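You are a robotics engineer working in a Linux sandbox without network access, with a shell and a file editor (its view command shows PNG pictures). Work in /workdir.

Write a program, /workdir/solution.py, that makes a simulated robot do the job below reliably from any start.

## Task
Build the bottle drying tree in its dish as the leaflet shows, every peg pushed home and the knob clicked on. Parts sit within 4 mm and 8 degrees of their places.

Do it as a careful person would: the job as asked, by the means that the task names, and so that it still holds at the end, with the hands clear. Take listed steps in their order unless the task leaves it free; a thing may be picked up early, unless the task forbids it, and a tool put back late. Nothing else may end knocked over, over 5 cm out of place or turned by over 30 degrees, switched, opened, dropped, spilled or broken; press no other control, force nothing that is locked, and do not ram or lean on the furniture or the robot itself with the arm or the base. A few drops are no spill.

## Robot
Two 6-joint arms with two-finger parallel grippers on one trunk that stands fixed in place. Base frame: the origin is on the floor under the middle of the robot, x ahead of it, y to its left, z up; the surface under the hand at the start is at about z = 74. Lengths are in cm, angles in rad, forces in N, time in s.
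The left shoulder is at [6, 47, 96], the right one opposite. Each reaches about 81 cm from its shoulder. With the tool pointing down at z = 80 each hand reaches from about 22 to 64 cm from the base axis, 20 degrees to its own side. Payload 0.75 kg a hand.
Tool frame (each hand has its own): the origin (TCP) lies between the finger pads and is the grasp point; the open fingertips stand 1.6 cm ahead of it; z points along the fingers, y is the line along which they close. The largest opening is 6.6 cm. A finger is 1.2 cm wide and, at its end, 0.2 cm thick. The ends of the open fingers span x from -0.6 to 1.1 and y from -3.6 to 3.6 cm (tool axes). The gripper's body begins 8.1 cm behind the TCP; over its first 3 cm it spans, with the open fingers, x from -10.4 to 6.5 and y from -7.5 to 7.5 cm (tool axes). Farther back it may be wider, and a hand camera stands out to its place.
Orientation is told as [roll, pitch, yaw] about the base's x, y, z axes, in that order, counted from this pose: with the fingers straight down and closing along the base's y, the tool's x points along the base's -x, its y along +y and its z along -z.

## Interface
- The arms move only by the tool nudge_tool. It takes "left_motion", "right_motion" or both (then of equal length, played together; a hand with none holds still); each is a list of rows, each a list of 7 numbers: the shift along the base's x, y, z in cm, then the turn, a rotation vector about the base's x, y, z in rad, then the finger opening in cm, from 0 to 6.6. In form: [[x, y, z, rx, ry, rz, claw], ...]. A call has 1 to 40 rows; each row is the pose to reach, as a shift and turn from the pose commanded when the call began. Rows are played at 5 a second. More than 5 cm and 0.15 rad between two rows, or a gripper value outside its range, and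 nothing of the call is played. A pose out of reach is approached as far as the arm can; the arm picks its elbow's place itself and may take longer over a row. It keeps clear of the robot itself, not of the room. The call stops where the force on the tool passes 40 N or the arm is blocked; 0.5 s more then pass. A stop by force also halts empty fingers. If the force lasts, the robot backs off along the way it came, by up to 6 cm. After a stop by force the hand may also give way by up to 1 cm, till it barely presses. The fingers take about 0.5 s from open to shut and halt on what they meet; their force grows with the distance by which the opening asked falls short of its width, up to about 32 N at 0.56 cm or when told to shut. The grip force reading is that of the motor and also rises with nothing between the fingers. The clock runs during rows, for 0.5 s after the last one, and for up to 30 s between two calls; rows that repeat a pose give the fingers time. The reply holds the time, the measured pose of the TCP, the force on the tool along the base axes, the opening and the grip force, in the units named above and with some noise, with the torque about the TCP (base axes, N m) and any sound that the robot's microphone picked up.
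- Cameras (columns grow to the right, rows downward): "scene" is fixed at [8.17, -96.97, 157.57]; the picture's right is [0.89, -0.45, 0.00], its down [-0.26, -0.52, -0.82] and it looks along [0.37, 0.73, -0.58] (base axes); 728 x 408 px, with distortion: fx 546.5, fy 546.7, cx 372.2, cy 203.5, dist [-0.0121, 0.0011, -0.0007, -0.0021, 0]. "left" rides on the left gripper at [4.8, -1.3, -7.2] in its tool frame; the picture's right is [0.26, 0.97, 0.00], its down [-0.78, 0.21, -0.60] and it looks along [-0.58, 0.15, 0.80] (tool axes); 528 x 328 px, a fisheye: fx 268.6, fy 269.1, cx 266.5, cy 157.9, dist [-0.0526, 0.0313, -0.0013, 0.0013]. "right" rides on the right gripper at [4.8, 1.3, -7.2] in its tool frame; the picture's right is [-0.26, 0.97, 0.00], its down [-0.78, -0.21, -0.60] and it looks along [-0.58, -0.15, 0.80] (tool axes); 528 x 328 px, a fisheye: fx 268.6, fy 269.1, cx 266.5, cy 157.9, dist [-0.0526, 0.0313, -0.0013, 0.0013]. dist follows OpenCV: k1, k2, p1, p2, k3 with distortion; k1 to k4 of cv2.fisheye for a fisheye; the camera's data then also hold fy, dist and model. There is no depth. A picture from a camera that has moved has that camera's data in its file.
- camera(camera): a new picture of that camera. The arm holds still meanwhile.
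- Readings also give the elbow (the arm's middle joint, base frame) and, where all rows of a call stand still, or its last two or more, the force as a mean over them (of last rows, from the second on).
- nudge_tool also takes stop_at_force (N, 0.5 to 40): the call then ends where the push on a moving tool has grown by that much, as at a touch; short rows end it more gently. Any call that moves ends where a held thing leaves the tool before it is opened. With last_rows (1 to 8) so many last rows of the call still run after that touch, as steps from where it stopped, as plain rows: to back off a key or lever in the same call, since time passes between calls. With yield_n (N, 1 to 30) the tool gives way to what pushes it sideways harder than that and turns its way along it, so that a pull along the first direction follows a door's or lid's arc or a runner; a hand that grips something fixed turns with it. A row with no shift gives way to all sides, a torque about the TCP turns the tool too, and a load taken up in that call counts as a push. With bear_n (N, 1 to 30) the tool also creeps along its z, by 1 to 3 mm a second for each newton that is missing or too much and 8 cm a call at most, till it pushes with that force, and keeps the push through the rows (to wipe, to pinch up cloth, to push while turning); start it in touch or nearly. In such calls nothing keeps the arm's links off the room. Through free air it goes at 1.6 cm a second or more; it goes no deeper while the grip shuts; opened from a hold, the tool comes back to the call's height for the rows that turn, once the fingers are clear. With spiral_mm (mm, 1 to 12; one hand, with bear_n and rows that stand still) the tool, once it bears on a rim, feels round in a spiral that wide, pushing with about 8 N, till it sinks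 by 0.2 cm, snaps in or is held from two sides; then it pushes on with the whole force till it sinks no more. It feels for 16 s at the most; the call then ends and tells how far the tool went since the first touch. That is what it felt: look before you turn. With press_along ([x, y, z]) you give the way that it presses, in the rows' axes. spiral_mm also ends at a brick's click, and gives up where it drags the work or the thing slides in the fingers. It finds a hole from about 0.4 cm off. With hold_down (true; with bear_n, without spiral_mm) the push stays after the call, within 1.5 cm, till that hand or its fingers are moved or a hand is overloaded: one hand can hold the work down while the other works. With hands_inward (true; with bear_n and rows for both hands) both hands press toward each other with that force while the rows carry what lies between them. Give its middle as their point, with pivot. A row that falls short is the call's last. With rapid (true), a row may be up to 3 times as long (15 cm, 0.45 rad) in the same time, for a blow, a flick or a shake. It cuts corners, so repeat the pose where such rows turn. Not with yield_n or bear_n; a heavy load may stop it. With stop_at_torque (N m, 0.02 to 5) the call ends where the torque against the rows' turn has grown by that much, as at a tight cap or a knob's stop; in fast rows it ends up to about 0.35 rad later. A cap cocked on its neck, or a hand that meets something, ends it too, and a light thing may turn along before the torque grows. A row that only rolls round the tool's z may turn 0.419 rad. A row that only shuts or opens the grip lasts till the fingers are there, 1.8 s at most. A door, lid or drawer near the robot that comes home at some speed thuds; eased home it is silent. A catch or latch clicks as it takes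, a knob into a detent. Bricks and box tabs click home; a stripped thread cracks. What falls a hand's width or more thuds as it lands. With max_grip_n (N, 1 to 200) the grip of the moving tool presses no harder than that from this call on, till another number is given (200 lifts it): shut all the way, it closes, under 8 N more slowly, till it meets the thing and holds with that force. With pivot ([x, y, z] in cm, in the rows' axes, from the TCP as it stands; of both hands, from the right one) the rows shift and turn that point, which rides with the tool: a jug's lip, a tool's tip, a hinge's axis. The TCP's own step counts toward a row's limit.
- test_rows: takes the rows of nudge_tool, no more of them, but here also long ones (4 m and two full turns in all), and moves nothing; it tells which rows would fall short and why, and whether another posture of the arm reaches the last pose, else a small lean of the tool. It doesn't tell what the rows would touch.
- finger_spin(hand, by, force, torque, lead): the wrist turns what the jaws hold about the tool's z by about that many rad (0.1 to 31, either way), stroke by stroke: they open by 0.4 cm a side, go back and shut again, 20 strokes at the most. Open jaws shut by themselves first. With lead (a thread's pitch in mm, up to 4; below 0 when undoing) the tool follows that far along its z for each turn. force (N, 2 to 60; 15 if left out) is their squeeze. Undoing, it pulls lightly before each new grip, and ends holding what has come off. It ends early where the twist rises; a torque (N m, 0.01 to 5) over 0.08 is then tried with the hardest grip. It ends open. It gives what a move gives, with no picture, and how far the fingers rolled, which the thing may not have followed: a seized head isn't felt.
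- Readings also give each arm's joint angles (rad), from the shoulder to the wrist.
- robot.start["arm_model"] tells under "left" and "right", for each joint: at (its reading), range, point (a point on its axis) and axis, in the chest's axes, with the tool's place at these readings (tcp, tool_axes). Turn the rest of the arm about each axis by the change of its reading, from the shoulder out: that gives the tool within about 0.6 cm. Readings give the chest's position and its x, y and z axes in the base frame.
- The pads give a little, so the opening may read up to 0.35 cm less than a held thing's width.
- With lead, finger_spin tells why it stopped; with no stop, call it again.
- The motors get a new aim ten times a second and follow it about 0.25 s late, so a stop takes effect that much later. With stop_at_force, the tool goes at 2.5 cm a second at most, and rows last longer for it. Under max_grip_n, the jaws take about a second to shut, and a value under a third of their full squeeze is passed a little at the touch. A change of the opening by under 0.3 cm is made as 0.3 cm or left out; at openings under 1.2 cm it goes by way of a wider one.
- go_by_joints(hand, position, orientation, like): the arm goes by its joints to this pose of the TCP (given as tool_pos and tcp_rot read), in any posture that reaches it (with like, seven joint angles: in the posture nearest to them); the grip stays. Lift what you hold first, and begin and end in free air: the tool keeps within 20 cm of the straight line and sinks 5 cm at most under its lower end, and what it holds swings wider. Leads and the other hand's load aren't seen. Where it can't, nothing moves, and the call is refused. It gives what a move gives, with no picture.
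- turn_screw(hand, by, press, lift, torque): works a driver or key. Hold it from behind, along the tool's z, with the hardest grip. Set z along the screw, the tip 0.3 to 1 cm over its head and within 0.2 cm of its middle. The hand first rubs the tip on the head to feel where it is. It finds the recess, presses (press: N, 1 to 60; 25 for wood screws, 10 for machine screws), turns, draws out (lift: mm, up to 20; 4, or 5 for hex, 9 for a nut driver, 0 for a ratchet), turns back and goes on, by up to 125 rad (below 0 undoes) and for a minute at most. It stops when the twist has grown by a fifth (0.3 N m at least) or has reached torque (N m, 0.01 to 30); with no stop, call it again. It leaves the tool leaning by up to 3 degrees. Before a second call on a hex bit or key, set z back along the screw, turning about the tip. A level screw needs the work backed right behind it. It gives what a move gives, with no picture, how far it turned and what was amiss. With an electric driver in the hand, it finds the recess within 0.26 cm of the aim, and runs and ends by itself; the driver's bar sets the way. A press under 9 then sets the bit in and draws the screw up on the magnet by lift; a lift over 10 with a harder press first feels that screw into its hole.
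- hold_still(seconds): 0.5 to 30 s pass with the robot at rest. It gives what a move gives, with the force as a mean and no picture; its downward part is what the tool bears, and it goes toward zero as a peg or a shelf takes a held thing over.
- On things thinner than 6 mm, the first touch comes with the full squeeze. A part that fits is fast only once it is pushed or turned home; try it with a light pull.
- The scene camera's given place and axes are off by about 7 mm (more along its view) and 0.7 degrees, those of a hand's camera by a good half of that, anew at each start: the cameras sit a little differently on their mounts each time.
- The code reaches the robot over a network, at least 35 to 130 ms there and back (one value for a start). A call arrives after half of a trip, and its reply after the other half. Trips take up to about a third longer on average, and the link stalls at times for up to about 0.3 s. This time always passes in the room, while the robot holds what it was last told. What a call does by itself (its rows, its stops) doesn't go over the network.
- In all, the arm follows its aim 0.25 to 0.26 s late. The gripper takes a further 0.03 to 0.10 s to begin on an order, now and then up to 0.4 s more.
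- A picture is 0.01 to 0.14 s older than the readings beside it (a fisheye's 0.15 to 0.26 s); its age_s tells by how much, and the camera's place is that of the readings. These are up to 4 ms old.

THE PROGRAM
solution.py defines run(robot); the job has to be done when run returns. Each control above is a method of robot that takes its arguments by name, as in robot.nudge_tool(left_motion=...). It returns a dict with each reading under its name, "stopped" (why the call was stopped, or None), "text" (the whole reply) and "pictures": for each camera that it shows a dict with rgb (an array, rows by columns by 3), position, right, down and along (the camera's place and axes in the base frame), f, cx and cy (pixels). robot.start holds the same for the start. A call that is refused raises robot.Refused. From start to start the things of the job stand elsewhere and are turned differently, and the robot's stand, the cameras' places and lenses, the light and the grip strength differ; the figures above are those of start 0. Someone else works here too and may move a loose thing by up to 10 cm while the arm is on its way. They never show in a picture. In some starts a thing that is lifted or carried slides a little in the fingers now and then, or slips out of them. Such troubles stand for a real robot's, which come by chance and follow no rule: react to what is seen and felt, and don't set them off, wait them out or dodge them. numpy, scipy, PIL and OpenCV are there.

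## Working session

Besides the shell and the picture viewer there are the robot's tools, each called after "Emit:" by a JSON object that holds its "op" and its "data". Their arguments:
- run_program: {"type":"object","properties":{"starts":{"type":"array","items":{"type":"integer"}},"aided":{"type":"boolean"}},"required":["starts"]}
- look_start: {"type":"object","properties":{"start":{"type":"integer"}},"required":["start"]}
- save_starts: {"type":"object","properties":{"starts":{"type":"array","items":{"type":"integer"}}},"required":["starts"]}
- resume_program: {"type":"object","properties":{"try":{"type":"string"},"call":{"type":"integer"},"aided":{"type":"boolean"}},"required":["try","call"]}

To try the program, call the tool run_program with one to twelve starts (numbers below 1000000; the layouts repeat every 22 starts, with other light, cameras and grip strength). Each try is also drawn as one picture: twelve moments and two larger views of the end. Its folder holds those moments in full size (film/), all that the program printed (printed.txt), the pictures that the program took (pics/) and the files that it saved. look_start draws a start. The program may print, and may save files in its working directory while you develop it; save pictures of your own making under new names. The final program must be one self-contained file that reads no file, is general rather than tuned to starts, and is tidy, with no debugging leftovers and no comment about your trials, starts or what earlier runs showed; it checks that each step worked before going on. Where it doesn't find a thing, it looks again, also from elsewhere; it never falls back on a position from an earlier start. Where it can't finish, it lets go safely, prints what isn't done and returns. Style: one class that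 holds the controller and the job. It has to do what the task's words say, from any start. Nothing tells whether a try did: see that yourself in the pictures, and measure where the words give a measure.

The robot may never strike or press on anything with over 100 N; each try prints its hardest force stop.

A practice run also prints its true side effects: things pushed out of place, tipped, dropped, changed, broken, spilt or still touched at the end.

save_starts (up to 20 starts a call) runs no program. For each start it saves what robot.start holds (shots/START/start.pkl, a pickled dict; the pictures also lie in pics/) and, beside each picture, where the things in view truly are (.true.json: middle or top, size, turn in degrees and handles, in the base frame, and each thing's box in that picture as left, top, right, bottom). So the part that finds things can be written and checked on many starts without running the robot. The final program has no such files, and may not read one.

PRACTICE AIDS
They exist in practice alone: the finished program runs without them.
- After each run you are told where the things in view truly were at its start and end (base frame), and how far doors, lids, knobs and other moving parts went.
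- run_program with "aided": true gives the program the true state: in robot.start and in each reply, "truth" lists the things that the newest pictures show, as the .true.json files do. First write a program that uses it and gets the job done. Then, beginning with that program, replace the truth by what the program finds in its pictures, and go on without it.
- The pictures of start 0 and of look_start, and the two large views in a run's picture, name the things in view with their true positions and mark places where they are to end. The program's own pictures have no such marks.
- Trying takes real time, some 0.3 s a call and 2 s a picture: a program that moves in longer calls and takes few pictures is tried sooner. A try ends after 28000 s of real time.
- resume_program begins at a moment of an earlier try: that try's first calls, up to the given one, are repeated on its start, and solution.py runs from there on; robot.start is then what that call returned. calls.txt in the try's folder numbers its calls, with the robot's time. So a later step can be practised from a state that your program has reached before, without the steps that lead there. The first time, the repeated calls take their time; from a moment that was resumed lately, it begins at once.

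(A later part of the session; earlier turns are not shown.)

View /workdir/v/a.png

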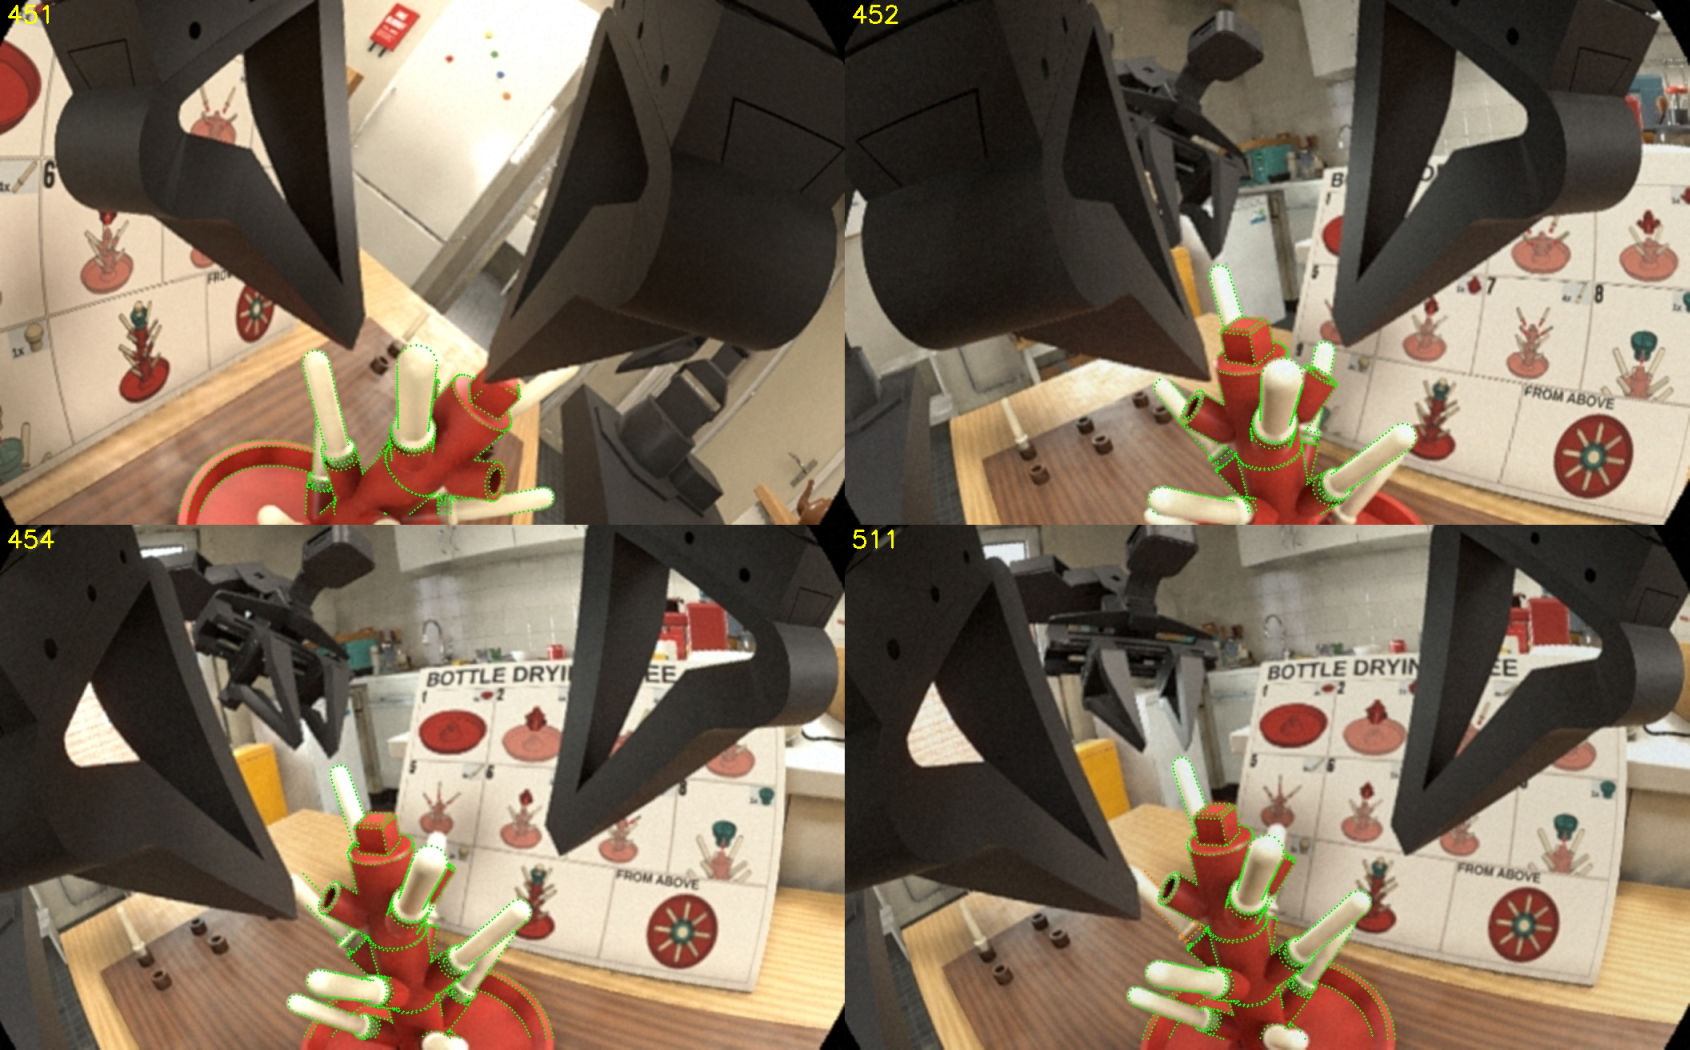

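```bash
cd /workdir && awk '/^\[485\]/,/^\[521\]/' runs/032_start2/det.txt | grep -v "^      " | cut -c1-300;  awk '/^\[319\]/,/^\[330\]/' runs/032_start11/det.txt | grep -v "^      " | cut -c1-300
```

```text
[319]   grip [1.5]
[319]     got r hub13 off (-0.01 -0.03 0.06) (0 -0 -0) w 1.5
[320]   mv hand 56.2 z0.27 w 1.53 f (-7 -5 -4) true yaws -108 -15/t1/z81.3 -57/t1/z86.8
[321]   mv hand 56.1 z0.23 w 1.54 f (-1 -1 0) true yaws -108 -15/t2/z81.3 -57/t2/z86.7
[322]   mv hand 56.7 z0.22 w 2.94 f (2 2 0) true yaws -108 -19 -64
[323]   mv hand 56.1 z3.23 w 2.94 f (6 6 -0) true yaws -108 -19 -64
[324]   see r Xpeg3 n65 sh0.00 r0.0 su6 d0.00  | Xhub13 n311 sh0.60 r0.0 su49 d0.00 
[325]   see r Xpeg3 n62 sh0.00 r0.0 su10 d0.00  | Xhub13 n337 sh0.34 r0.0 su14 d0.00 
[325] TROUBLE the hub is not where it was step/add_pegs/turn_tree/move_tree/expect
[325]   STEP t=580 real 970
[327]   see r Xpeg3 n77 sh0.48 r1.0 su3 d0.00  | hub13 n314 sh0.85 r0.0 su4 d0.43 T(0.2 -0.4 -0.1)y-1 | hub14 n156 sh0.70 r0.0 su1 d0.02 T(0.2 -0.5 -0.1)y-0 | cup16 n130 sh0.91 r0.0 su8 d0.00 T(0.1 -0.4 -0.0) | +dish0(54 -3) n289 sh0.91 su5
[329]   see r dish0 n260 sh0.97 r0.0 su2 d0.13 T(0.3 -0.4 -0.0)y-1 | hub13 n399 sh0.83 r0.0 su7 d0.06 T(0.3 -0.4 -0.0)y-1 | hub14 n221 sh0.72 r0.0 su1 d0.01 T(0.3 -0.4 0.0)y-0 | cup16 n235 sh0.91 r0.0 su13 d0.01 T(0.1 -0.4 -0.0) | hub15 n82 sh0.80 r0.0 su2 d0.00 T(0.5 -0.2 -0.1)y-0
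[329] search: unfound [] dish0(54 -3) hub15(50 19) cup16(52 -19) knob17(40 -38)
[329]   take right hub13 lean 0.65
[331]   see r dish0 n31 sh1.00 r0.0 su0 d0.00 T(0.2 -0.4 -0.0)y-1 | hub13 n349 sh0.88 r0.0 su1 d0.01 T(0.2 -0.3 0.0)y-1
[334]   see r hub13 n357 sh0.90 r0.0 su4 d0.02 T(0.2 -0.4 0.0)y-1
[338]   grip [1.5]
[338]     got r hub13 off (-0.01 -0.03 0.11) (0 -0 -0) w 1.5
[339]   mv hand 10.8 z0.10 w 1.51 f (-2 -2 -2) true yaws -107 -13 -55/z86.6
[340]   mv hand 10.6 z0.08 w 1.51 f (4 2 2) true yaws -107 -14/t1 -56/t1/z86.6
[341]   mv hand 10.7 z0.07 w 2.91 f (-1 -2 -0) true yaws -107 -15 -60
[342]   mv hand 10.7 z3.22 w 2.91 f (6 4 1) true yaws -107 -15 -60
[343]   see r dish0 n32 sh0.88 r0.0 su0 d0.10 T(0.3 -0.4 -0.0)y8 | hub13 n329 sh0.86 r0.0 su2 d0.08 T(0.2 -0.3 -0.0)y-0
[343] move@325 r lean 0.6 by 11 turned -15 (53.8 -2.8) T(0.2 -0.3 -0.0)y-0 true yaws -107 -15 -60
[343]   STEP t=610 real 1017
[343]   take right hub13 lean 0.80
[345]   see r hub13 n327 sh0.87 r0.0 su6 d0.04 T(0.2 -0.3 -0.0)y-0 | cup16 n193 sh0.94 r0.0 su12 d0.00 T(0.1 -0.4 -0.0)
[348]   see r Xpeg12 n50 sh0.00 r0.0 su1 d0.00  | hub13 n372 sh0.87 r0.0 su2 d0.00 T(0.2 -0.3 0.0)y-0 | cup16 n208 sh0.93 r0.0 su10 d0.01 T(0.1 -0.4 -0.0)
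[352]   grip [1.5]
[352]   got r hub13 off (0.27 -0.06 0.28) (1 0 -0) w 1.5
[353]   mv hand 65.7 z0.18 w 1.66 f (-6 -4 -7) true yaws -55 38/t1/z81.2 -5/t1/z86.7
[354]   mv hand 57.2 z0.02 w 1.54 f (4 3 0) true yaws -55 36/t3/z81.2 -7/t3/z86.6
[355]   mv hand 59.3 z0.03 w 1.54 f (2 3 -1) true yaws -54 39/t2/z81.2 -4/t3/z86.6
[356]   mv hand 59.5 z0.03 w 1.54 f (-0 -1 1) true yaws -54 38/t2/z81.2 -4/t2/z86.6
[357]   mv hand 59.6 z0.01 w 2.85 f (0 -2 -1) true yaws -54 35 -10
[358]   mv hand 59.9 z2.89 w 2.85 f (4 4 -1) true yaws -54 35 -10
[359]   see r Xpeg12 n69 sh0.00 r0.0 su8 d0.00  | hub13 n310 sh0.92 r0.0 su3 d0.38 T(0.2 -0.4 -0.0)y-1 | hub15 n84 sh0.79 r0.0 su1 d0.00 T(0.5 -0.2 -0.1)y-0
[359] move@343 r lean 0.8 by 60 turned 34 (53.1 -2.6) T(0.2 -0.4 -0.0)y-1 true yaws -54 35 -10
[359]   STEP t=644 real 1090
[359]   take left peg8 lean 0.35 right peg9 lean 0.00
[361]   see l 
[363]   see r dish0 n107 sh0.89 r0.0 su1 d0.04 T(0.3 -0.3 0.0)y-2
[366]   see l 
[367]   see r dish0 n76 sh0.68 r0.0 su0 d0.00 T(0.3 -0.4 0.0)y-2
[371]   grip [1.06, 1.05]
[371]     got l peg8 off (-0.04 -0.07 0.06) (0 0 -0) w 1.06
[371]     got r peg9 off (0.06 -0.01 0.13) (0 -0 -0) w 1.05
[371]   STEP t=666 real 1116
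[372] assemble@371 l peg8 c0.6 r peg9 c0.1 t=667
[374]   see l LOAD n194 sh0.81 su2 (0 -0 -1)(-0.14 0.01 0.04) | dish0 n115 sh0.97 r0.0 su0 d0.03 T(0.3 -0.3 0.0)y-2 | hub13 n283 sh0.81 r0.0 su3 d0.10 T(0.3 -0.2 -0.0)y-1 | Xhub14 n36 sh0.53 r0.0 su1 d0.00 
[376]   see r LOAD n159 sh0.74 su1 (-0 1 -0)(0.10 0.03 -0.01) | dish0 n102 sh0.95 r0.0 su1 d0.02 T(0.4 -0.3 0.0)y-2 | hub13 n196 sh0.77 r0.0 su6 d0.08 T(0.3 -0.3 0.0)y-1 | hub14 n140 sh0.77 r0.0 su2 d0.02 T(0.3 -0.3 0.0)y-1
[380]   see l LOAD n193 sh0.76 su2 (-0 0 0)(0.01 0.01 -0.00) | dish0 n120 sh0.99 r0.0 su0 d0.00 T(0.3 -0.3 0.0)y-2 | hub13 n318 sh0.70 r0.0 su7 d0.02 T(0.2 -0.3 0.0)y-1 | hub14 n72 sh0.74 r0.0 su2 d0.02 T(0.3 -0.3 0.0)y-0
[381]   see r LOAD n159 sh0.79 su2 (-0 0 0)(0.00 0.00 0.00) | dish0 n94 sh0.93 r0.0 su1 d0.02 T(0.3 -0.3 0.0)y-2 | hub13 n217 sh0.82 r0.0 su5 d0.01 T(0.2 -0.3 0.0)y-1 | hub14 n153 sh0.78 r0.0 su3 d0.01 T(0.3 -0.3 0.0)y-0
[384]   line_up (0.20 -0.09 3.39)(-0.04 -0.02 3.36) (-0.08 0.01 2.84)(-0.02 0.04 2.77) (0.00 0.01 2.32)(0.05 -0.02 2.44) (0.12 0.07 2.02)(-0.02 -0.07 1.81)
[395]   press from (0.12 0.07 2.02)(-0.02 -0.07 1.81)
[395]   press True (0.12 0.07 2.02)(-0.02 -0.07 1.81) -> 15N (0.13 0.18 -0.00)(0.03 0.12 -0.47)
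[397]   see l LOAD n150 sh0.81 su2 (0 1 -0)(0.20 -0.08 -0.13) | dish0 n153 sh0.97 r0.0 su2 d0.10 T(0.4 -0.4 0.0)y-2 | hub13 n284 sh0.73 r0.0 su13 d0.03 T(0.2 -0.3 0.0)y0 | hub14 n132 sh0.71 r0.0 su3 d0.03 T(0.3 -0.3 0.0)y-0t1 | cup16 n51 sh0.80 r0.0 su1 d0.01 T(0.1 -0.4 -0.0)
[398]   see r LOAD n134 sh0.75 su2 (0 -2 0)(-0.15 -0.04 -0.12) | dish0 n97 sh0.90 r0.0 su1 d0.02 T(0.3 -0.3 0.0)y-1 | hub13 n155 sh0.74 r0.0 su10 d0.03 T(0.2 -0.3 0.1)y-0 | hub14 n190 sh0.76 r0.0 su7 d0.02 T(0.3 -0.3 0.0)y-0t1
[398]   leave -0.10 -0.32
[401]   see l dish0 n144 sh0.97 r0.0 su1 d0.06 T(0.3 -0.4 0.0)y-1 | hub13 n277 sh0.66 r0.0 su4 d0.07 T(0.2 -0.3 0.0)y-1 | hub14 n86 sh0.71 r0.0 su1 d0.02 T(0.2 -0.3 0.0)y-0
[402]   see r dish0 n100 sh0.95 r0.0 su2 d0.05 T(0.3 -0.3 0.0)y-1 | Xpeg12 n46 sh0.54 r1.0 su1 d0.00  | hub13 n284 sh0.75 r0.0 su2 d0.03 T(0.2 -0.3 0.0)y-0 | hub14 n141 sh0.73 r0.0 su2 d0.03 T(0.2 -0.3 0.0)y-0
[402]   seat peg8(-0.03 0.00 0.15) peg9(-0.01 0.02 0.25) 
[402]   STEP t=725 real 1301
[402]   take left hub15 lean 1.00
[404]   see l hub15 n336 sh0.84 r0.0 su4 d0.01 T(0.5 -0.2 -0.1)y-0
[407]   see l hub15 n385 sh0.77 r0.0 su4 d0.00 T(0.5 -0.2 -0.1)y-0 | Xpeg5 n40 sh0.00 r0.0 su0 d0.00 
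[411]   grip [1.5]
[411]     got l hub15 off (0.08 0.02 0.05) (-0 -0 -0) w 1.5
[411]   STEP t=745 real 1318
[412] assemble@411 l hub15 c0.4 t=747
[415]   see l LOAD n411 sh0.70 su2 (-0 -1 -1)(-0.14 -0.04 0.09)
[417]   see r hub13 n233 sh0.64 r0.0 su5 d0.09 T(0.2 -0.3 -0.0)y5 | Xpeg8 n57 sh0.51 r1.0 su4 d0.00  | hub15 n249 sh0.79 r0.0 su1 d0.00 T(0.4 -0.2 0.1)y0
[418]   see l LOAD n411 sh0.73 su2 (0 -0 -0)(-0.00 -0.00 0.01)
[419]   see r hub13 n231 sh0.59 r0.0 su2 d0.05 T(0.2 -0.4 -0.0)y5 | Xpeg8 n57 sh0.53 r1.0 su7 d0.00  | hub15 n251 sh0.82 r0.0 su1 d0.00 T(0.4 -0.2 0.1)y0
[423]   see l LOAD n411 sh0.73 su2 (-0 -0 -0)(-0.01 -0.01 0.03)
[424]   see r hub13 n228 sh0.64 r0.0 su2 d0.03 T(0.2 -0.4 -0.0)y5 | peg8 n48 sh0.88 r1.0 su22 d0.05 T(0.2 -0.4 0.1) | hub15 n245 sh0.79 r0.0 su3 d0.00 T(0.4 -0.3 0.1)y0t1
[427]   line_up (-0.15 -0.01 2.81) (0.10 -0.03 2.43) (-0.00 0.12 1.97) (0.08 0.13 1.48)
[431]   press from (0.08 0.13 1.48)
[431]   press True (0.08 0.13 1.48) -> 4N (0.02 0.14 0.13)
[433]   see l LOAD n410 sh0.69 su1 (0 0 1)(0.03 0.03 -0.08)
[434]   see r hub13 n180 sh0.78 r0.0 su4 d0.04 T(0.3 -0.4 -0.0)y-1 | hub15 n282 sh0.80 r0.0 su3 d0.00 T(0.3 -0.3 0.1)y-1t1
[434]   leave 0.18
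[437]   see l hub15 n338 sh0.83 r0.0 su1 d0.14 T(0.2 -0.3 0.1)y-1
[438]   see r hub15 n289 sh0.82 r0.0 su2 d0.06 T(0.3 -0.3 0.0)y-1 | hub13 n147 sh0.76 r0.0 su8 d0.07 T(0.3 -0.3 -0.0)y-1
[438]   seat hub15(-0.03 -0.01 0.04) T(0.3 -0.3 0.0)y-1
[438]   STEP t=791 real 1422
[438]   take right hub15 lean 0.65
[441]   see r hub15 n357 sh0.87 r0.0 su3 d0.04 T(0.2 -0.3 0.0)y-1
[444]   see r hub15 n437 sh0.85 r0.0 su1 d0.00 T(0.2 -0.3 0.0)y-1
[448]   grip [1.5]
[448]   got r hub15 off (0.23 -0.05 0.25) (0 0 0) w 1.5
[449]   mv hand -45.1 z0.13 w 1.53 f (-4 -4 -6) true yaws -83 4/t1/z81.2 -45/t2/z86.6 -3/t2/z92.0
[450]   mv hand -31.6 z0.59 w 1.51 f (-6 -4 -1) true yaws -83 7/t2/z81.2 -36/t4/z86.6 10/t3/z92.5
[451]   mv hand -40.0 z0.03 w 1.51 f (5 6 2) true yaws -83 6/t2/z81.2 -41/t3/z86.6 1/t3/z92.0
[452]   mv hand -37.2 z0.04 w 1.51 f (4 6 1) true yaws -83 6/t2/z81.2 -41/t2/z86.6 4/t3/z92.0
[453]   mv hand -37.0 z0.19 w 1.51 f (2 3 0) true yaws -83 7/t3/z81.2 -41/t3/z86.6 4/t2/z92.1
[454]   mv hand -37.1 z0.20 w 2.92 f (-3 -3 -1) true yaws -83 7 -40 4
[455]   mv hand -37.0 z3.39 w 2.92 f (4 6 1) true yaws -83 7 -40 4
[456]   see r hub15 n338 sh0.75 r0.0 su4 d0.94 T(0.2 -0.4 -0.0)y-1
[456] move@438 r lean 0.6 by -37 turned 4 (52.7 -1.9) T(0.2 -0.4 -0.0)y-1 true yaws -83 7 -40 4
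[456]   STEP t=827 real 1492
[456]   take left peg5 lean 0.35 right peg2 lean 0.35
[458]   see l 
[460]   see r cup16 n32 sh0.94 r0.0 su2 d0.01 T(0.1 -0.4 -0.0)
[463]   see l 
[464]   see r 
[468]   grip [1.05, 1.06]
[468]     got l peg5 off (0.01 0.06 0.02) (-0 -0 0) w 1.05
[468]     got r peg2 off (-0.01 -0.06 0.04) (0 -0 -0) w 1.06
[468]   STEP t=848 real 1516
[469] assemble@468 l peg5 c0.2 r peg2 c0.2 t=850
[471]   see l LOAD n188 sh0.66 su3 (0 -1 -0)(-0.16 0.02 0.14) | hub15 n302 sh0.74 r0.0 su1 d0.19 T(0.2 -0.2 -0.0)y-1
[473]   see r LOAD n171 sh0.71 su2 (-0 -0 0)(-0.14 0.03 0.06) | hub15 n255 sh0.84 r0.0 su4 d0.11 T(0.2 -0.3 -0.0)y-1
[477]   load left peg5 ['LOADX n190 sh0.60 su0 (0 0 0)(0.00 0.00 0.00)']
[477]   see l LOADX n190 sh0.60 su0 (0 0 0)(0.00 0.00 0.00) | hub15 n316 sh0.81 r0.0 su4 d0.03 T(0.2 -0.2 -0.0)y-1 | hub13 n55 sh0.85 r0.0 su3 d0.01 T(0.2 -0.3 -0.0)y-0
[478]   see r LOAD n170 sh0.70 su1 (-0 -0 0)(0.00 -0.00 0.00) | hub15 n294 sh0.88 r0.0 su3 d0.02 T(0.2 -0.3 -0.0)y-1 | Xpeg8 n43 sh0.00 r0.0 su1 d0.00 
[481]   line_up (0.01 -0.09 3.38)(0.03 0.04 3.30) (0.15 -0.01 2.90)(-0.03 0.08 2.72) (0.02 -0.06 2.37)(0.06 -0.04 2.38) (0.04 0.20 1.84)(0.00 -0.18 1.84)
[490]   press from (0.04 0.20 1.84)(0.00 -0.18 1.84)
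[490]   press True (0.04 0.20 1.84)(0.00 -0.18 1.84) -> 12N (0.31 0.16 -0.16)(0.11 -0.16 -0.12)
[492]   see l LOAD n145 sh0.75 su1 (1 -0 -1)(0.15 -0.11 -0.13) | hub15 n229 sh0.80 r0.0 su3 d0.04 T(0.2 -0.2 -0.1)y-1 | hub13 n104 sh0.82 r0.0 su4 d0.03 T(0.2 -0.2 -0.0)y-1t1
[493]   see r LOAD n125 sh0.82 su2 (-0 -0 1)(0.11 0.09 -0.11) | hub15 n249 sh0.86 r0.0 su5 d0.08 T(0.2 -0.3 -0.1)y-1 | hub13 n77 sh0.79 r0.0 su1 d0.02 T(0.2 -0.3 -0.0)y-1t1
[493]   leave -0.10 -0.11
[496]   see l hub15 n265 sh0.79 r0.0 su2 d0.09 T(0.2 -0.2 -0.0)y-1 | hub13 n65 sh0.85 r0.0 su3 d0.02 T(0.2 -0.2 -0.0)y-1
[497]   see r hub15 n275 sh0.83 r0.0 su2 d0.05 T(0.2 -0.3 -0.0)y-1 | Xpeg8 n41 sh0.00 r0.0 su1 d0.00  | hub13 n46 sh0.89 r0.0 su2 d0.01 T(0.2 -0.3 -0.0)y-1
[497]   seat peg5(0.01 0.01 -0.03) peg2(0.01 -0.02 0.17) 
[497]   STEP t=902 real 1647
[497]   take right hub15 lean 0.65
[500]   see r hub15 n327 sh0.87 r0.0 su1 d0.01 T(0.2 -0.3 -0.0)y-1
[503]   see r hub15 n368 sh0.87 r0.0 su5 d0.02 T(0.2 -0.3 -0.0)y-1
[507]   grip [1.5]
[507]     got r hub15 off (-0.05 -0.05 -0.03) (0 -0 0) w 1.5
[508]   mv hand 28.3 z0.10 w 1.51 f (-8 -4 -5) true yaws -71 23/t1 -18/t1/z86.6 30/t2/z92.0
[509]   mv hand 28.1 z0.05 w 1.51 f (3 3 2) true yaws -71 22/t1 -19/t2 29/t2/z92.0
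[510]   mv hand 28.2 z0.01 w 2.92 f (2 1 -0) true yaws -71 19 -29 16
[511]   mv hand 28.1 z3.05 w 2.92 f (7 5 0) true yaws -71 19 -29 16
[512]   see r Xpeg2 n167 sh0.39 r1.0 su4 d0.00  | Xpeg5 n42 sh0.00 r0.0 su4 d0.00  | hub15 n353 sh0.66 r0.0 su4 d0.51 T(0.2 -0.3 -0.0)y1
[512] move@497 r lean 0.6 by 29 turned 18 (53.3 -2.3) T(0.2 -0.3 -0.0)y1 true yaws -71 19 -29 16
[512]   STEP t=932 real 1700
[512]   take right hub15 lean 0.65
[514]   see r hub15 n340 sh0.82 r0.0 su6 d0.05 T(0.2 -0.3 -0.0)y0
[517]   see r hub15 n381 sh0.89 r0.0 su1 d0.00 T(0.2 -0.3 -0.0)y-0
[521]   grip [1.5]
[521]     got r hub15 off (-0.07 0.02 0.04) (0 -0 0) w 1.5
[522]   mv hand 13.8 z0.00 w 1.5 f (-7 -4 -3) true yaws -71 22/t1 -18/t1 29/t1
[523]   mv hand 14.0 z-0.00 w 1.51 f (-4 -4 -3) true yaws -71 22/t1 -19/t1 29/t1
[524]   mv hand 14.2 z0.18 w 2.91 f (-2 -1 0) true yaws -71 21 -27 20
[525]   mv hand 14.4 z2.92 w 2.91 f (1 2 -1) true yaws -71 21 -27 20
[526]   see r Xpeg5 n60 sh0.00 r0.0 su5 d0.00  | Xhub15 n345 sh0.59 r0.0 su64 d0.00 
[527]   see r hub15 n375 sh0.84 r0.0 su2 d0.11 T(0.2 -0.3 -0.0)y-1
[527] move@512 r lean 0.6 by 14 turned 20 (53.3 -2.4) T(0.2 -0.3 -0.0)y-1 true yaws -71 21 -27 20
[527]   STEP t=956 real 1743
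[527]   take right hub15 lean 0.65
[529]   see r hub15 n343 sh0.88 r0.0 su7 d0.04 T(0.2 -0.4 -0.0)y-1
[532]   see r hub15 n383 sh0.84 r0.0 su2 d0.02 T(0.2 -0.3 -0.0)y-1
[536]   grip [1.5]
[536]     got r hub15 off (0.08 -0.05 0.17) (-0 -0 0) w 1.5
[537]   mv hand 10.8 z0.01 w 1.5 f (-8 -5 -1) true yaws -71 22 -18 29
[538]   mv hand 10.8 z0.01 w 1.5 f (-1 -1 0) true yaws -71 22 -19/t1 29/t1
[539]   mv hand 11.0 z0.01 w 2.9 f (1 1 1) true yaws -71 21 -26 21
[540]   mv hand 11.3 z3.07 w 2.9 f (0 0 -0) true yaws -71 21 -26 21
[541]   see r Xpeg2 n155 sh0.00 r0.0 su2 d0.00  | hub15 n320 sh0.90 r0.0 su3 d0.22 T(-0.1 -0.5 -0.0)y0
[541] move@527 r lean 0.6 by 11 turned 22 (53.0 -2.6) T(-0.1 -0.5 -0.0)y0 true yaws -71 21 -26 21
[541]   STEP t=978 real 1783
[541]   take right hub15 lean 0.65
[543]   see r hub15 n358 sh0.87 r0.0 su6 d0.06 T(0.1 -0.5 -0.0)y-0
[546]   see r hub15 n375 sh0.83 r0.0 su3 d0.02 T(0.1 -0.5 -0.0)y-0
[550]   grip [1.5]
[550]   got r hub15 off (0.25 -0.05 0.15) (0 0 0) w 1.5
[551]   mv hand 11.0 z0.07 w 1.51 f (-6 -3 -0) true yaws -71 23/t1 -18/t2 30/t2/z92.0
[552]   mv hand 11.0 z0.07 w 1.51 f (-5 -4 -1) true yaws -71 22/t2 -18/t2/z86.6 29/t2/z92.0
[553]   mv hand 11.1 z0.08 w 2.92 f (-4 -4 -1) true yaws -71 17 -30 14
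[554]   mv hand 10.9 z3.10 w 2.92 f (7 6 1) true yaws -71 17 -30 14
[555]   see r Xpeg2 n100 sh0.34 r1.0 su10 d0.00  | Xpeg5 n55 sh0.00 r0.0 su2 d0.00  | hub15 n301 sh0.74 r0.0 su3 d0.51 T(0.2 -0.4 -0.0)y0
[555] move@541 r lean 0.6 by 11 turned 16 (53.3 -2.4) T(0.2 -0.4 -0.0)y0 true yaws -71 17 -30 14
[555]   STEP t=1001 real 1825
[555]   take right hub15 lean 0.65
[557]   see r hub15 n344 sh0.86 r0.0 su2 d0.01 T(0.2 -0.4 -0.0)y-0
[560]   see r hub15 n365 sh0.87 r0.0 su2 d0.01 T(0.2 -0.4 -0.0)y-0
[564]   grip [1.5]
[564]   got r hub15 off (0.21 0.04 0.22) (-0 0 -0) w 1.5
[565]   mv hand 16.5 z0.07 w 1.5 f (-8 -5 -3) true yaws -71 22/t1 -18/t2 29/t2/z92.0
[566]   mv hand 16.5 z0.05 w 1.51 f (-2 -1 0) true yaws -71 22/t2 -19/t2/z86.6 28/t2/z92.0
[567]   mv hand 16.7 z0.15 w 2.91 f (-5 -3 -1) true yaws -71 19 -28 16
[568]   mv hand 16.4 z3.05 w 2.91 f (7 5 0) true yaws -71 19 -28 16
[569]   see r Xpeg2 n157 sh0.35 r1.0 su4 d0.00  | hub15 n339 sh0.88 r0.0 su6 d0.30 T(0.3 -0.3 -0.0)y-0
[569] move@555 r lean 0.6 by 17 turned 17 (53.4 -2.4) T(0.3 -0.3 -0.0)y-0 true yaws -71 19 -28 16
[569]   STEP t=1024 real 1866
[569]   take right hub15 lean 0.65
[571]   see r hub15 n341 sh0.84 r0.0 su5 d0.03 T(0.3 -0.3 -0.0)y-0
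[574]   see r hub15 n362 sh0.90 r0.0 su2 d0.01 T(0.3 -0.3 -0.0)y-0
[578]   grip [1.5]
[578]     got r hub15 off (-0.01 -0.00 -0.01) (0 -0 0) w 1.5
[579]   mv hand 14.1 z0.05 w 1.5 f (-9 -4 -3) true yaws -71 22/t1 -18/t1 29/t1
[580]   mv hand 14.0 z0.05 w 1.51 f (-6 -4 -4) true yaws -71 22/t1 -19/t1 29/t1
[581]   mv hand 13.8 z0.12 w 2.9 f (4 1 1) true yaws -71 21 -27 20
[582]   mv hand 14.1 z3.07 w 2.9 f (6 5 1) true yaws -71 21 -27 20
[583]   see r Xpeg2 n159 sh0.41 r1.0 su5 d0.00  | hub15 n356 sh0.89 r0.0 su2 d0.23 T(0.2 -0.4 -0.0)y-1
[583] move@569 r lean 0.6 by 14 turned 20 (53.3 -2.4) T(0.2 -0.4 -0.0)y-1 true yaws -71 21 -27 20
[583]   STEP t=1046 real 1904
[583]   take right hub15 lean 0.65
[585]   see r hub15 n342 sh0.86 r0.0 su2 d0.01 T(0.2 -0.4 -0.0)y-1
[588]   see r hub15 n362 sh0.79 r0.0 su10 d0.03 T(0.2 -0.4 -0.0)y-1
[592]   grip [1.5]
[592]     got r hub15 off (0.01 0.03 -0.01) (-0 0 0) w 1.5
[593]   mv hand 10.8 z0.05 w 1.5 f (-6 -3 -2) true yaws -71 22/t1 -18/t1 29/t1
[594]   mv hand 10.9 z0.04 w 1.51 f (-4 -3 -1) true yaws -71 22/t1 -19/t1 29/t1
[595]   mv hand 11.1 z0.11 w 2.91 f (-4 -4 -2) true yaws -71 20 -27 20
[596]   mv hand 10.8 z3.10 w 2.91 f (6 4 1) true yaws -71 20 -27 20
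[597]   see r Xpeg2 n159 sh0.00 r0.0 su3 d0.00  | hub15 n345 sh0.87 r0.0 su3 d0.29 T(0.2 -0.4 -0.0)y-0
[597] move@583 r lean 0.6 by 11 turned 21 (53.3 -2.5) T(0.2 -0.4 -0.0)y-0 true yaws -71 20 -27 20
[597]   STEP t=1069 real 1941
[597]   take right hub15 lean 0.65
[599]   see r hub15 n341 sh0.88 r0.0 su4 d0.03 T(0.2 -0.4 -0.0)y-1
[602]   see r hub15 n359 sh0.85 r0.0 su2 d0.01 T(0.2 -0.4 -0.0)y-1
[606]   grip [1.5]
[606]     got r hub15 off (0.04 0.01 0.04) (-0 0 -0) w 1.5
[607]   mv hand 11.0 z0.04 w 1.5 f (-8 -4 -3) true yaws -71 23/t1 -18/t1 29/t1
[608]   mv hand 11.1 z0.06 w 1.5 f (2 2 -0) true yaws -71 22/t1 -19/t1 29/t1
[609]   mv hand 11.3 z0.27 w 2.9 f (-1 -1 -0) true yaws -71 20 -28 18
[610]   mv hand 11.2 z3.17 w 2.9 f (6 5 0) true yaws -71 20 -28 18
[611]   see r Xpeg2 n161 sh0.36 r1.0 su1 d0.00  | hub15 n358 sh0.87 r0.0 su4 d0.19 T(0.2 -0.4 -0.0)y-0
[611] move@597 r lean 0.6 by 11 turned 19 (53.3 -2.4) T(0.2 -0.4 -0.0)y-0 true yaws -71 20 -28 18
[611]   STEP t=1091 real 1976
[611]   take right hub15 lean 0.65
[613]   see r hub15 n346 sh0.82 r0.0 su6 d0.03 T(0.2 -0.4 -0.0)y-0
[616]   see r hub15 n367 sh0.84 r0.0 su4 d0.02 T(0.2 -0.4 -0.0)y-0
[620]   grip [1.5]
[620]     got r hub15 off (0.02 -0.11 0.07) (0 -0 0) w 1.5
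[621]   mv hand 14.1 z0.03 w 1.51 f (-5 -4 -2) true yaws -71 23 -17/t1 30/t1/z92.0
[622]   mv hand 13.9 z0.03 w 1.51 f (2 2 1) true yaws -71 23/t1 -18/t1 29/t1/z92.0
[623]   mv hand 14.3 z0.10 w 2.91 f (-5 -3 -1) true yaws -71 20 -27 18
[624]   mv hand 14.3 z3.04 w 2.91 f (2 3 -0) true yaws -71 20 -27 18
[625]   see r Xpeg2 n172 sh0.35 r1.0 su3 d0.00  | Xpeg5 n47 sh0.00 r0.0 su4 d0.00  | hub15 n357 sh0.76 r0.0 su3 d0.66 T(0.0 -0.5 -0.0)y-1
[625] move@611 r lean 0.6 by 14 turned 19 (53.1 -2.6) T(0.0 -0.5 -0.0)y-1 true yaws -71 20 -27 18
[625]   STEP t=1113 real 2015
[625]   take right hub15 lean 0.65
[627]   see r hub15 n341 sh0.80 r0.0 su7 d0.06 T(0.1 -0.5 -0.0)y-1
[630]   see r hub15 n361 sh0.85 r0.0 su2 d0.02 T(0.1 -0.5 -0.0)y-1
[634]   grip [1.5]
[634]     got r hub15 off (-0.11 -0.13 0.07) (0 -1 0) w 1.5
[635]   mv hand 13.7 z0.07 w 1.5 f (-8 -5 -2) true yaws -71 23/t1 -18/t1 30/t1
[636]   mv hand 13.6 z0.05 w 1.51 f (4 3 4) true yaws -71 22/t1 -18/t2 29/t2/z92.0
[637]   mv hand 13.7 z0.01 w 2.91 f (2 0 0) true yaws -71 18 -29 17
[638]   mv hand 13.7 z3.15 w 2.91 f (5 5 1) true yaws -71 18 -29 17
[639]   see r Xpeg2 n113 sh0.51 r1.0 su12 d0.00  | Xpeg5 n51 sh0.00 r0.0 su3 d0.00  | hub15 n349 sh0.81 r0.0 su3 d0.51 T(0.2 -0.3 -0.0)y-0
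[639] move@625 r lean 0.6 by 14 turned 18 (53.3 -2.4) T(0.2 -0.3 -0.0)y-0 true yaws -71 18 -29 17
[639]   STEP t=1136 real 2053
[639]   take right hub15 lean 0.65
[641]   see r hub15 n339 sh0.83 r0.0 su4 d0.03 T(0.2 -0.3 -0.0)y-0
[644]   see r hub15 n362 sh0.88 r0.0 su1 d0.01 T(0.2 -0.3 -0.0)y-1
[648]   grip [1.5]
[648]     got r hub15 off (-0.10 -0.07 0.05) (-0 -0 0) w 1.5
[649]   mv hand 13.8 z0.05 w 1.5 f (-7 -4 -2) true yaws -71 23/t1 -18/t1 30/t1/z92.0
[650]   mv hand 13.8 z0.04 w 1.51 f (1 0 2) true yaws -71 22/t1 -19/t1 29/t1/z92.0
[651]   mv hand 13.8 z-0.02 w 2.91 f (1 1 -1) true yaws -71 20 -28 18
[652]   mv hand 14.1 z3.06 w 2.91 f (5 4 -1) true yaws -71 20 -28 18
[653]   see r Xpeg2 n152 sh0.37 r1.0 su1 d0.00  | hub15 n357 sh0.90 r0.0 su2 d0.20 T(0.2 -0.4 -0.0)y-1
[653] move@639 r lean 0.6 by 14 turned 19 (53.3 -2.4) T(0.2 -0.4 -0.0)y-1 true yaws -71 20 -28 18
[653]   STEP t=1159 real 2096
[653]   take right hub15 lean 0.65
[655]   see r hub15 n336 sh0.85 r0.0 su3 d0.03 T(0.2 -0.4 -0.0)y-1
[658]   see r peg5 n79 sh0.73 r1.0 su21 d0.07 T(0.2 -0.2 0.1) | hub15 n362 sh0.87 r0.0 su5 d0.03 T(0.1 -0.4 -0.0)y-1
[662]   grip [1.5]
[662]     got r hub15 off (-0.02 -0.04 0.04) (0 -0 -0) w 1.5
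[663]   mv hand 13.7 z0.04 w 1.5 f (-5 -4 -2) true yaws -71 23 -18/t1 30/t1
[664]   mv hand 13.7 z0.04 w 1.51 f (-5 -2 -2) true yaws -71 23 -18/t1 29/t1
[665]   mv hand 13.9 z0.05 w 2.91 f (-4 -3 -0) true yaws -71 20 -27 18
[666]   mv hand 14.0 z3.03 w 2.91 f (7 5 0) true yaws -71 20 -27 18
[667]   see r Xpeg2 n115 sh0.45 r1.0 su9 d0.00  | Xpeg5 n46 sh0.00 r0.0 su2 d0.00  | hub15 n361 sh0.76 r0.0 su2 d0.25 T(0.2 -0.3 -0.0)y-1
[667] move@653 r lean 0.6 by 14 turned 19 (53.4 -2.4) T(0.2 -0.3 -0.0)y-1 true yaws -71 20 -27 18
[667]   STEP t=1182 real 2137
[667]   take right hub15 lean 0.65
[669]   see r hub15 n341 sh0.82 r0.0 su2 d0.02 T(0.2 -0.3 -0.0)y-1
[672]   see r hub15 n364 sh0.85 r0.0 su1 d0.02 T(0.2 -0.3 -0.0)y-1
[676]   grip [1.5]
[676]     got r hub15 off (0.09 -0.12 0.07) (0 0 0) w 1.5
[677]   mv hand 13.7 z0.04 w 1.5 f (-6 -5 -3) true yaws -71 23 -18 30
[678]   mv hand 13.5 z0.02 w 1.51 f (2 2 2) true yaws -71 22 -19/t1 29/t1
[679]   mv hand 13.8 z0.01 w 2.91 f (-4 -3 -1) true yaws -71 21 -26 20
[680]   mv hand 13.5 z3.13 w 2.91 f (6 6 0) true yaws -71 21 -26 20
[681]   see r Xpeg2 n112 sh0.38 r1.0 su6 d0.00  | Xpeg5 n59 sh0.00 r0.0 su3 d0.00  | hub15 n343 sh0.76 r0.0 su2 d0.31 T(0.3 -0.3 -0.0)y-1
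[681] move@667 r lean 0.6 by 14 turned 21 (53.4 -2.4) T(0.3 -0.3 -0.0)y-1 true yaws -71 21 -26 20
[681]   STEP t=1205 real 2179
[681]   take right hub15 lean 0.65
[683]   see r hub15 n325 sh0.86 r0.0 su1 d0.01 T(0.3 -0.4 -0.0)y-1
[686]   see r hub15 n383 sh0.85 r0.0 su1 d0.01 T(0.2 -0.3 -0.0)y-1
[690]   grip [1.5]
[690]     got r hub15 off (-0.04 -0.00 0.00) (0 -0 0) w 1.5
[691]   mv hand 13.8 z0.04 w 1.51 f (-8 -5 -2) true yaws -70 23 -17/t1 31/t1
[692]   mv hand 13.5 z0.02 w 1.51 f (5 3 4) true yaws -70 23/t1 -18/t1 30/t1
[693]   mv hand 13.9 z0.14 w 2.92 f (-0 -1 0) true yaws -70 20 -28 17
[694]   mv hand 13.7 z3.15 w 2.92 f (7 6 1) true yaws -70 20 -28 17
[695]   see r Xpeg2 n154 sh0.29 r1.0 su1 d0.00  | Xpeg5 n43 sh0.00 r0.0 su5 d0.00  | hub15 n342 sh0.75 r0.0 su3 d0.45 T(0.3 -0.3 -0.0)y-0
[695] move@681 r lean 0.6 by 14 turned 18 (53.4 -2.4) T(0.3 -0.3 -0.0)y-0 true yaws -70 20 -28 17
[695]   STEP t=1228 real 2217
[695]   take right hub15 lean 0.65
[697]   see r hub15 n332 sh0.84 r0.0 su1 d0.01 T(0.2 -0.3 -0.0)y-0
[700]   see r hub15 n364 sh0.86 r0.0 su1 d0.01 T(0.2 -0.3 -0.0)y-0
[704]   grip [1.5]
[704]     got r hub15 off (-0.12 -0.10 0.01) (0 -0 0) w 1.5
[705]   mv hand 13.9 z0.13 w 1.5 f (-8 -5 -3) true yaws -70 23 -17 30/z92.0
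[706]   mv hand 13.7 z0.11 w 1.51 f (5 3 5) true yaws -70 23/t1 -18/t1 29/t1/z92.0
[707]   mv hand 13.7 z0.11 w 2.91 f (1 0 0) true yaws -70 21 -25 20
[708]   mv hand 14.1 z3.20 w 2.91 f (2 2 -1) true yaws -70 21 -25 20
[709]   see r Xpeg2 n159 sh0.00 r0.0 su4 d0.00  | Xpeg5 n54 sh0.00 r0.0 su3 d0.00  | hub15 n364 sh0.78 r0.0 su3 d0.68 T(0.0 -0.4 -0.0)y-0
[709] move@695 r lean 0.6 by 14 turned 21 (53.1 -2.6) T(0.0 -0.4 -0.0)y-0 true yaws -70 21 -25 20
[709]   STEP t=1250 real 2257
[709]   take right hub15 lean 0.65
[711]   see r hub15 n337 sh0.88 r0.0 su5 d0.07 T(0.1 -0.4 -0.0)y-0
[714]   see r hub15 n378 sh0.82 r0.0 su3 d0.02 T(0.1 -0.4 -0.0)y-1
[718]   grip [1.5]
[718]     got r hub15 off (0.11 -0.11 0.22) (-0 0 0) w 1.5
[719]   mv hand 11.1 z0.13 w 1.5 f (-8 -5 -1) true yaws -70 23/t1 -18/t1 30/t1/z92.0
[720]   mv hand 11.1 z0.14 w 1.5 f (1 1 0) true yaws -70 23/t1 -18/t1 29/t1/z92.0
[721]   mv hand 11.3 z0.28 w 2.9 f (-2 -2 -0) true yaws -70 21 -26 19
[722]   mv hand 11.4 z3.37 w 2.9 f (6 6 1) true yaws -70 21 -26 19
[723]   see r Xpeg2 n106 sh0.50 r1.0 su8 d0.00  | hub15 n331 sh0.89 r0.0 su3 d0.13 T(0.2 -0.3 -0.0)y-0
[723] move@709 r lean 0.6 by 11 turned 20 (53.4 -2.4) T(0.2 -0.3 -0.0)y-0 true yaws -70 21 -26 19
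[725] END t=1279 real 2302 {'peg': 2, 'cup': 1, 'knob': 1} pegs 10 proud max 0.02 z(81.1 86.5 91.9) true yaws -70 21 -26 19 dish moved 4.1 20
```

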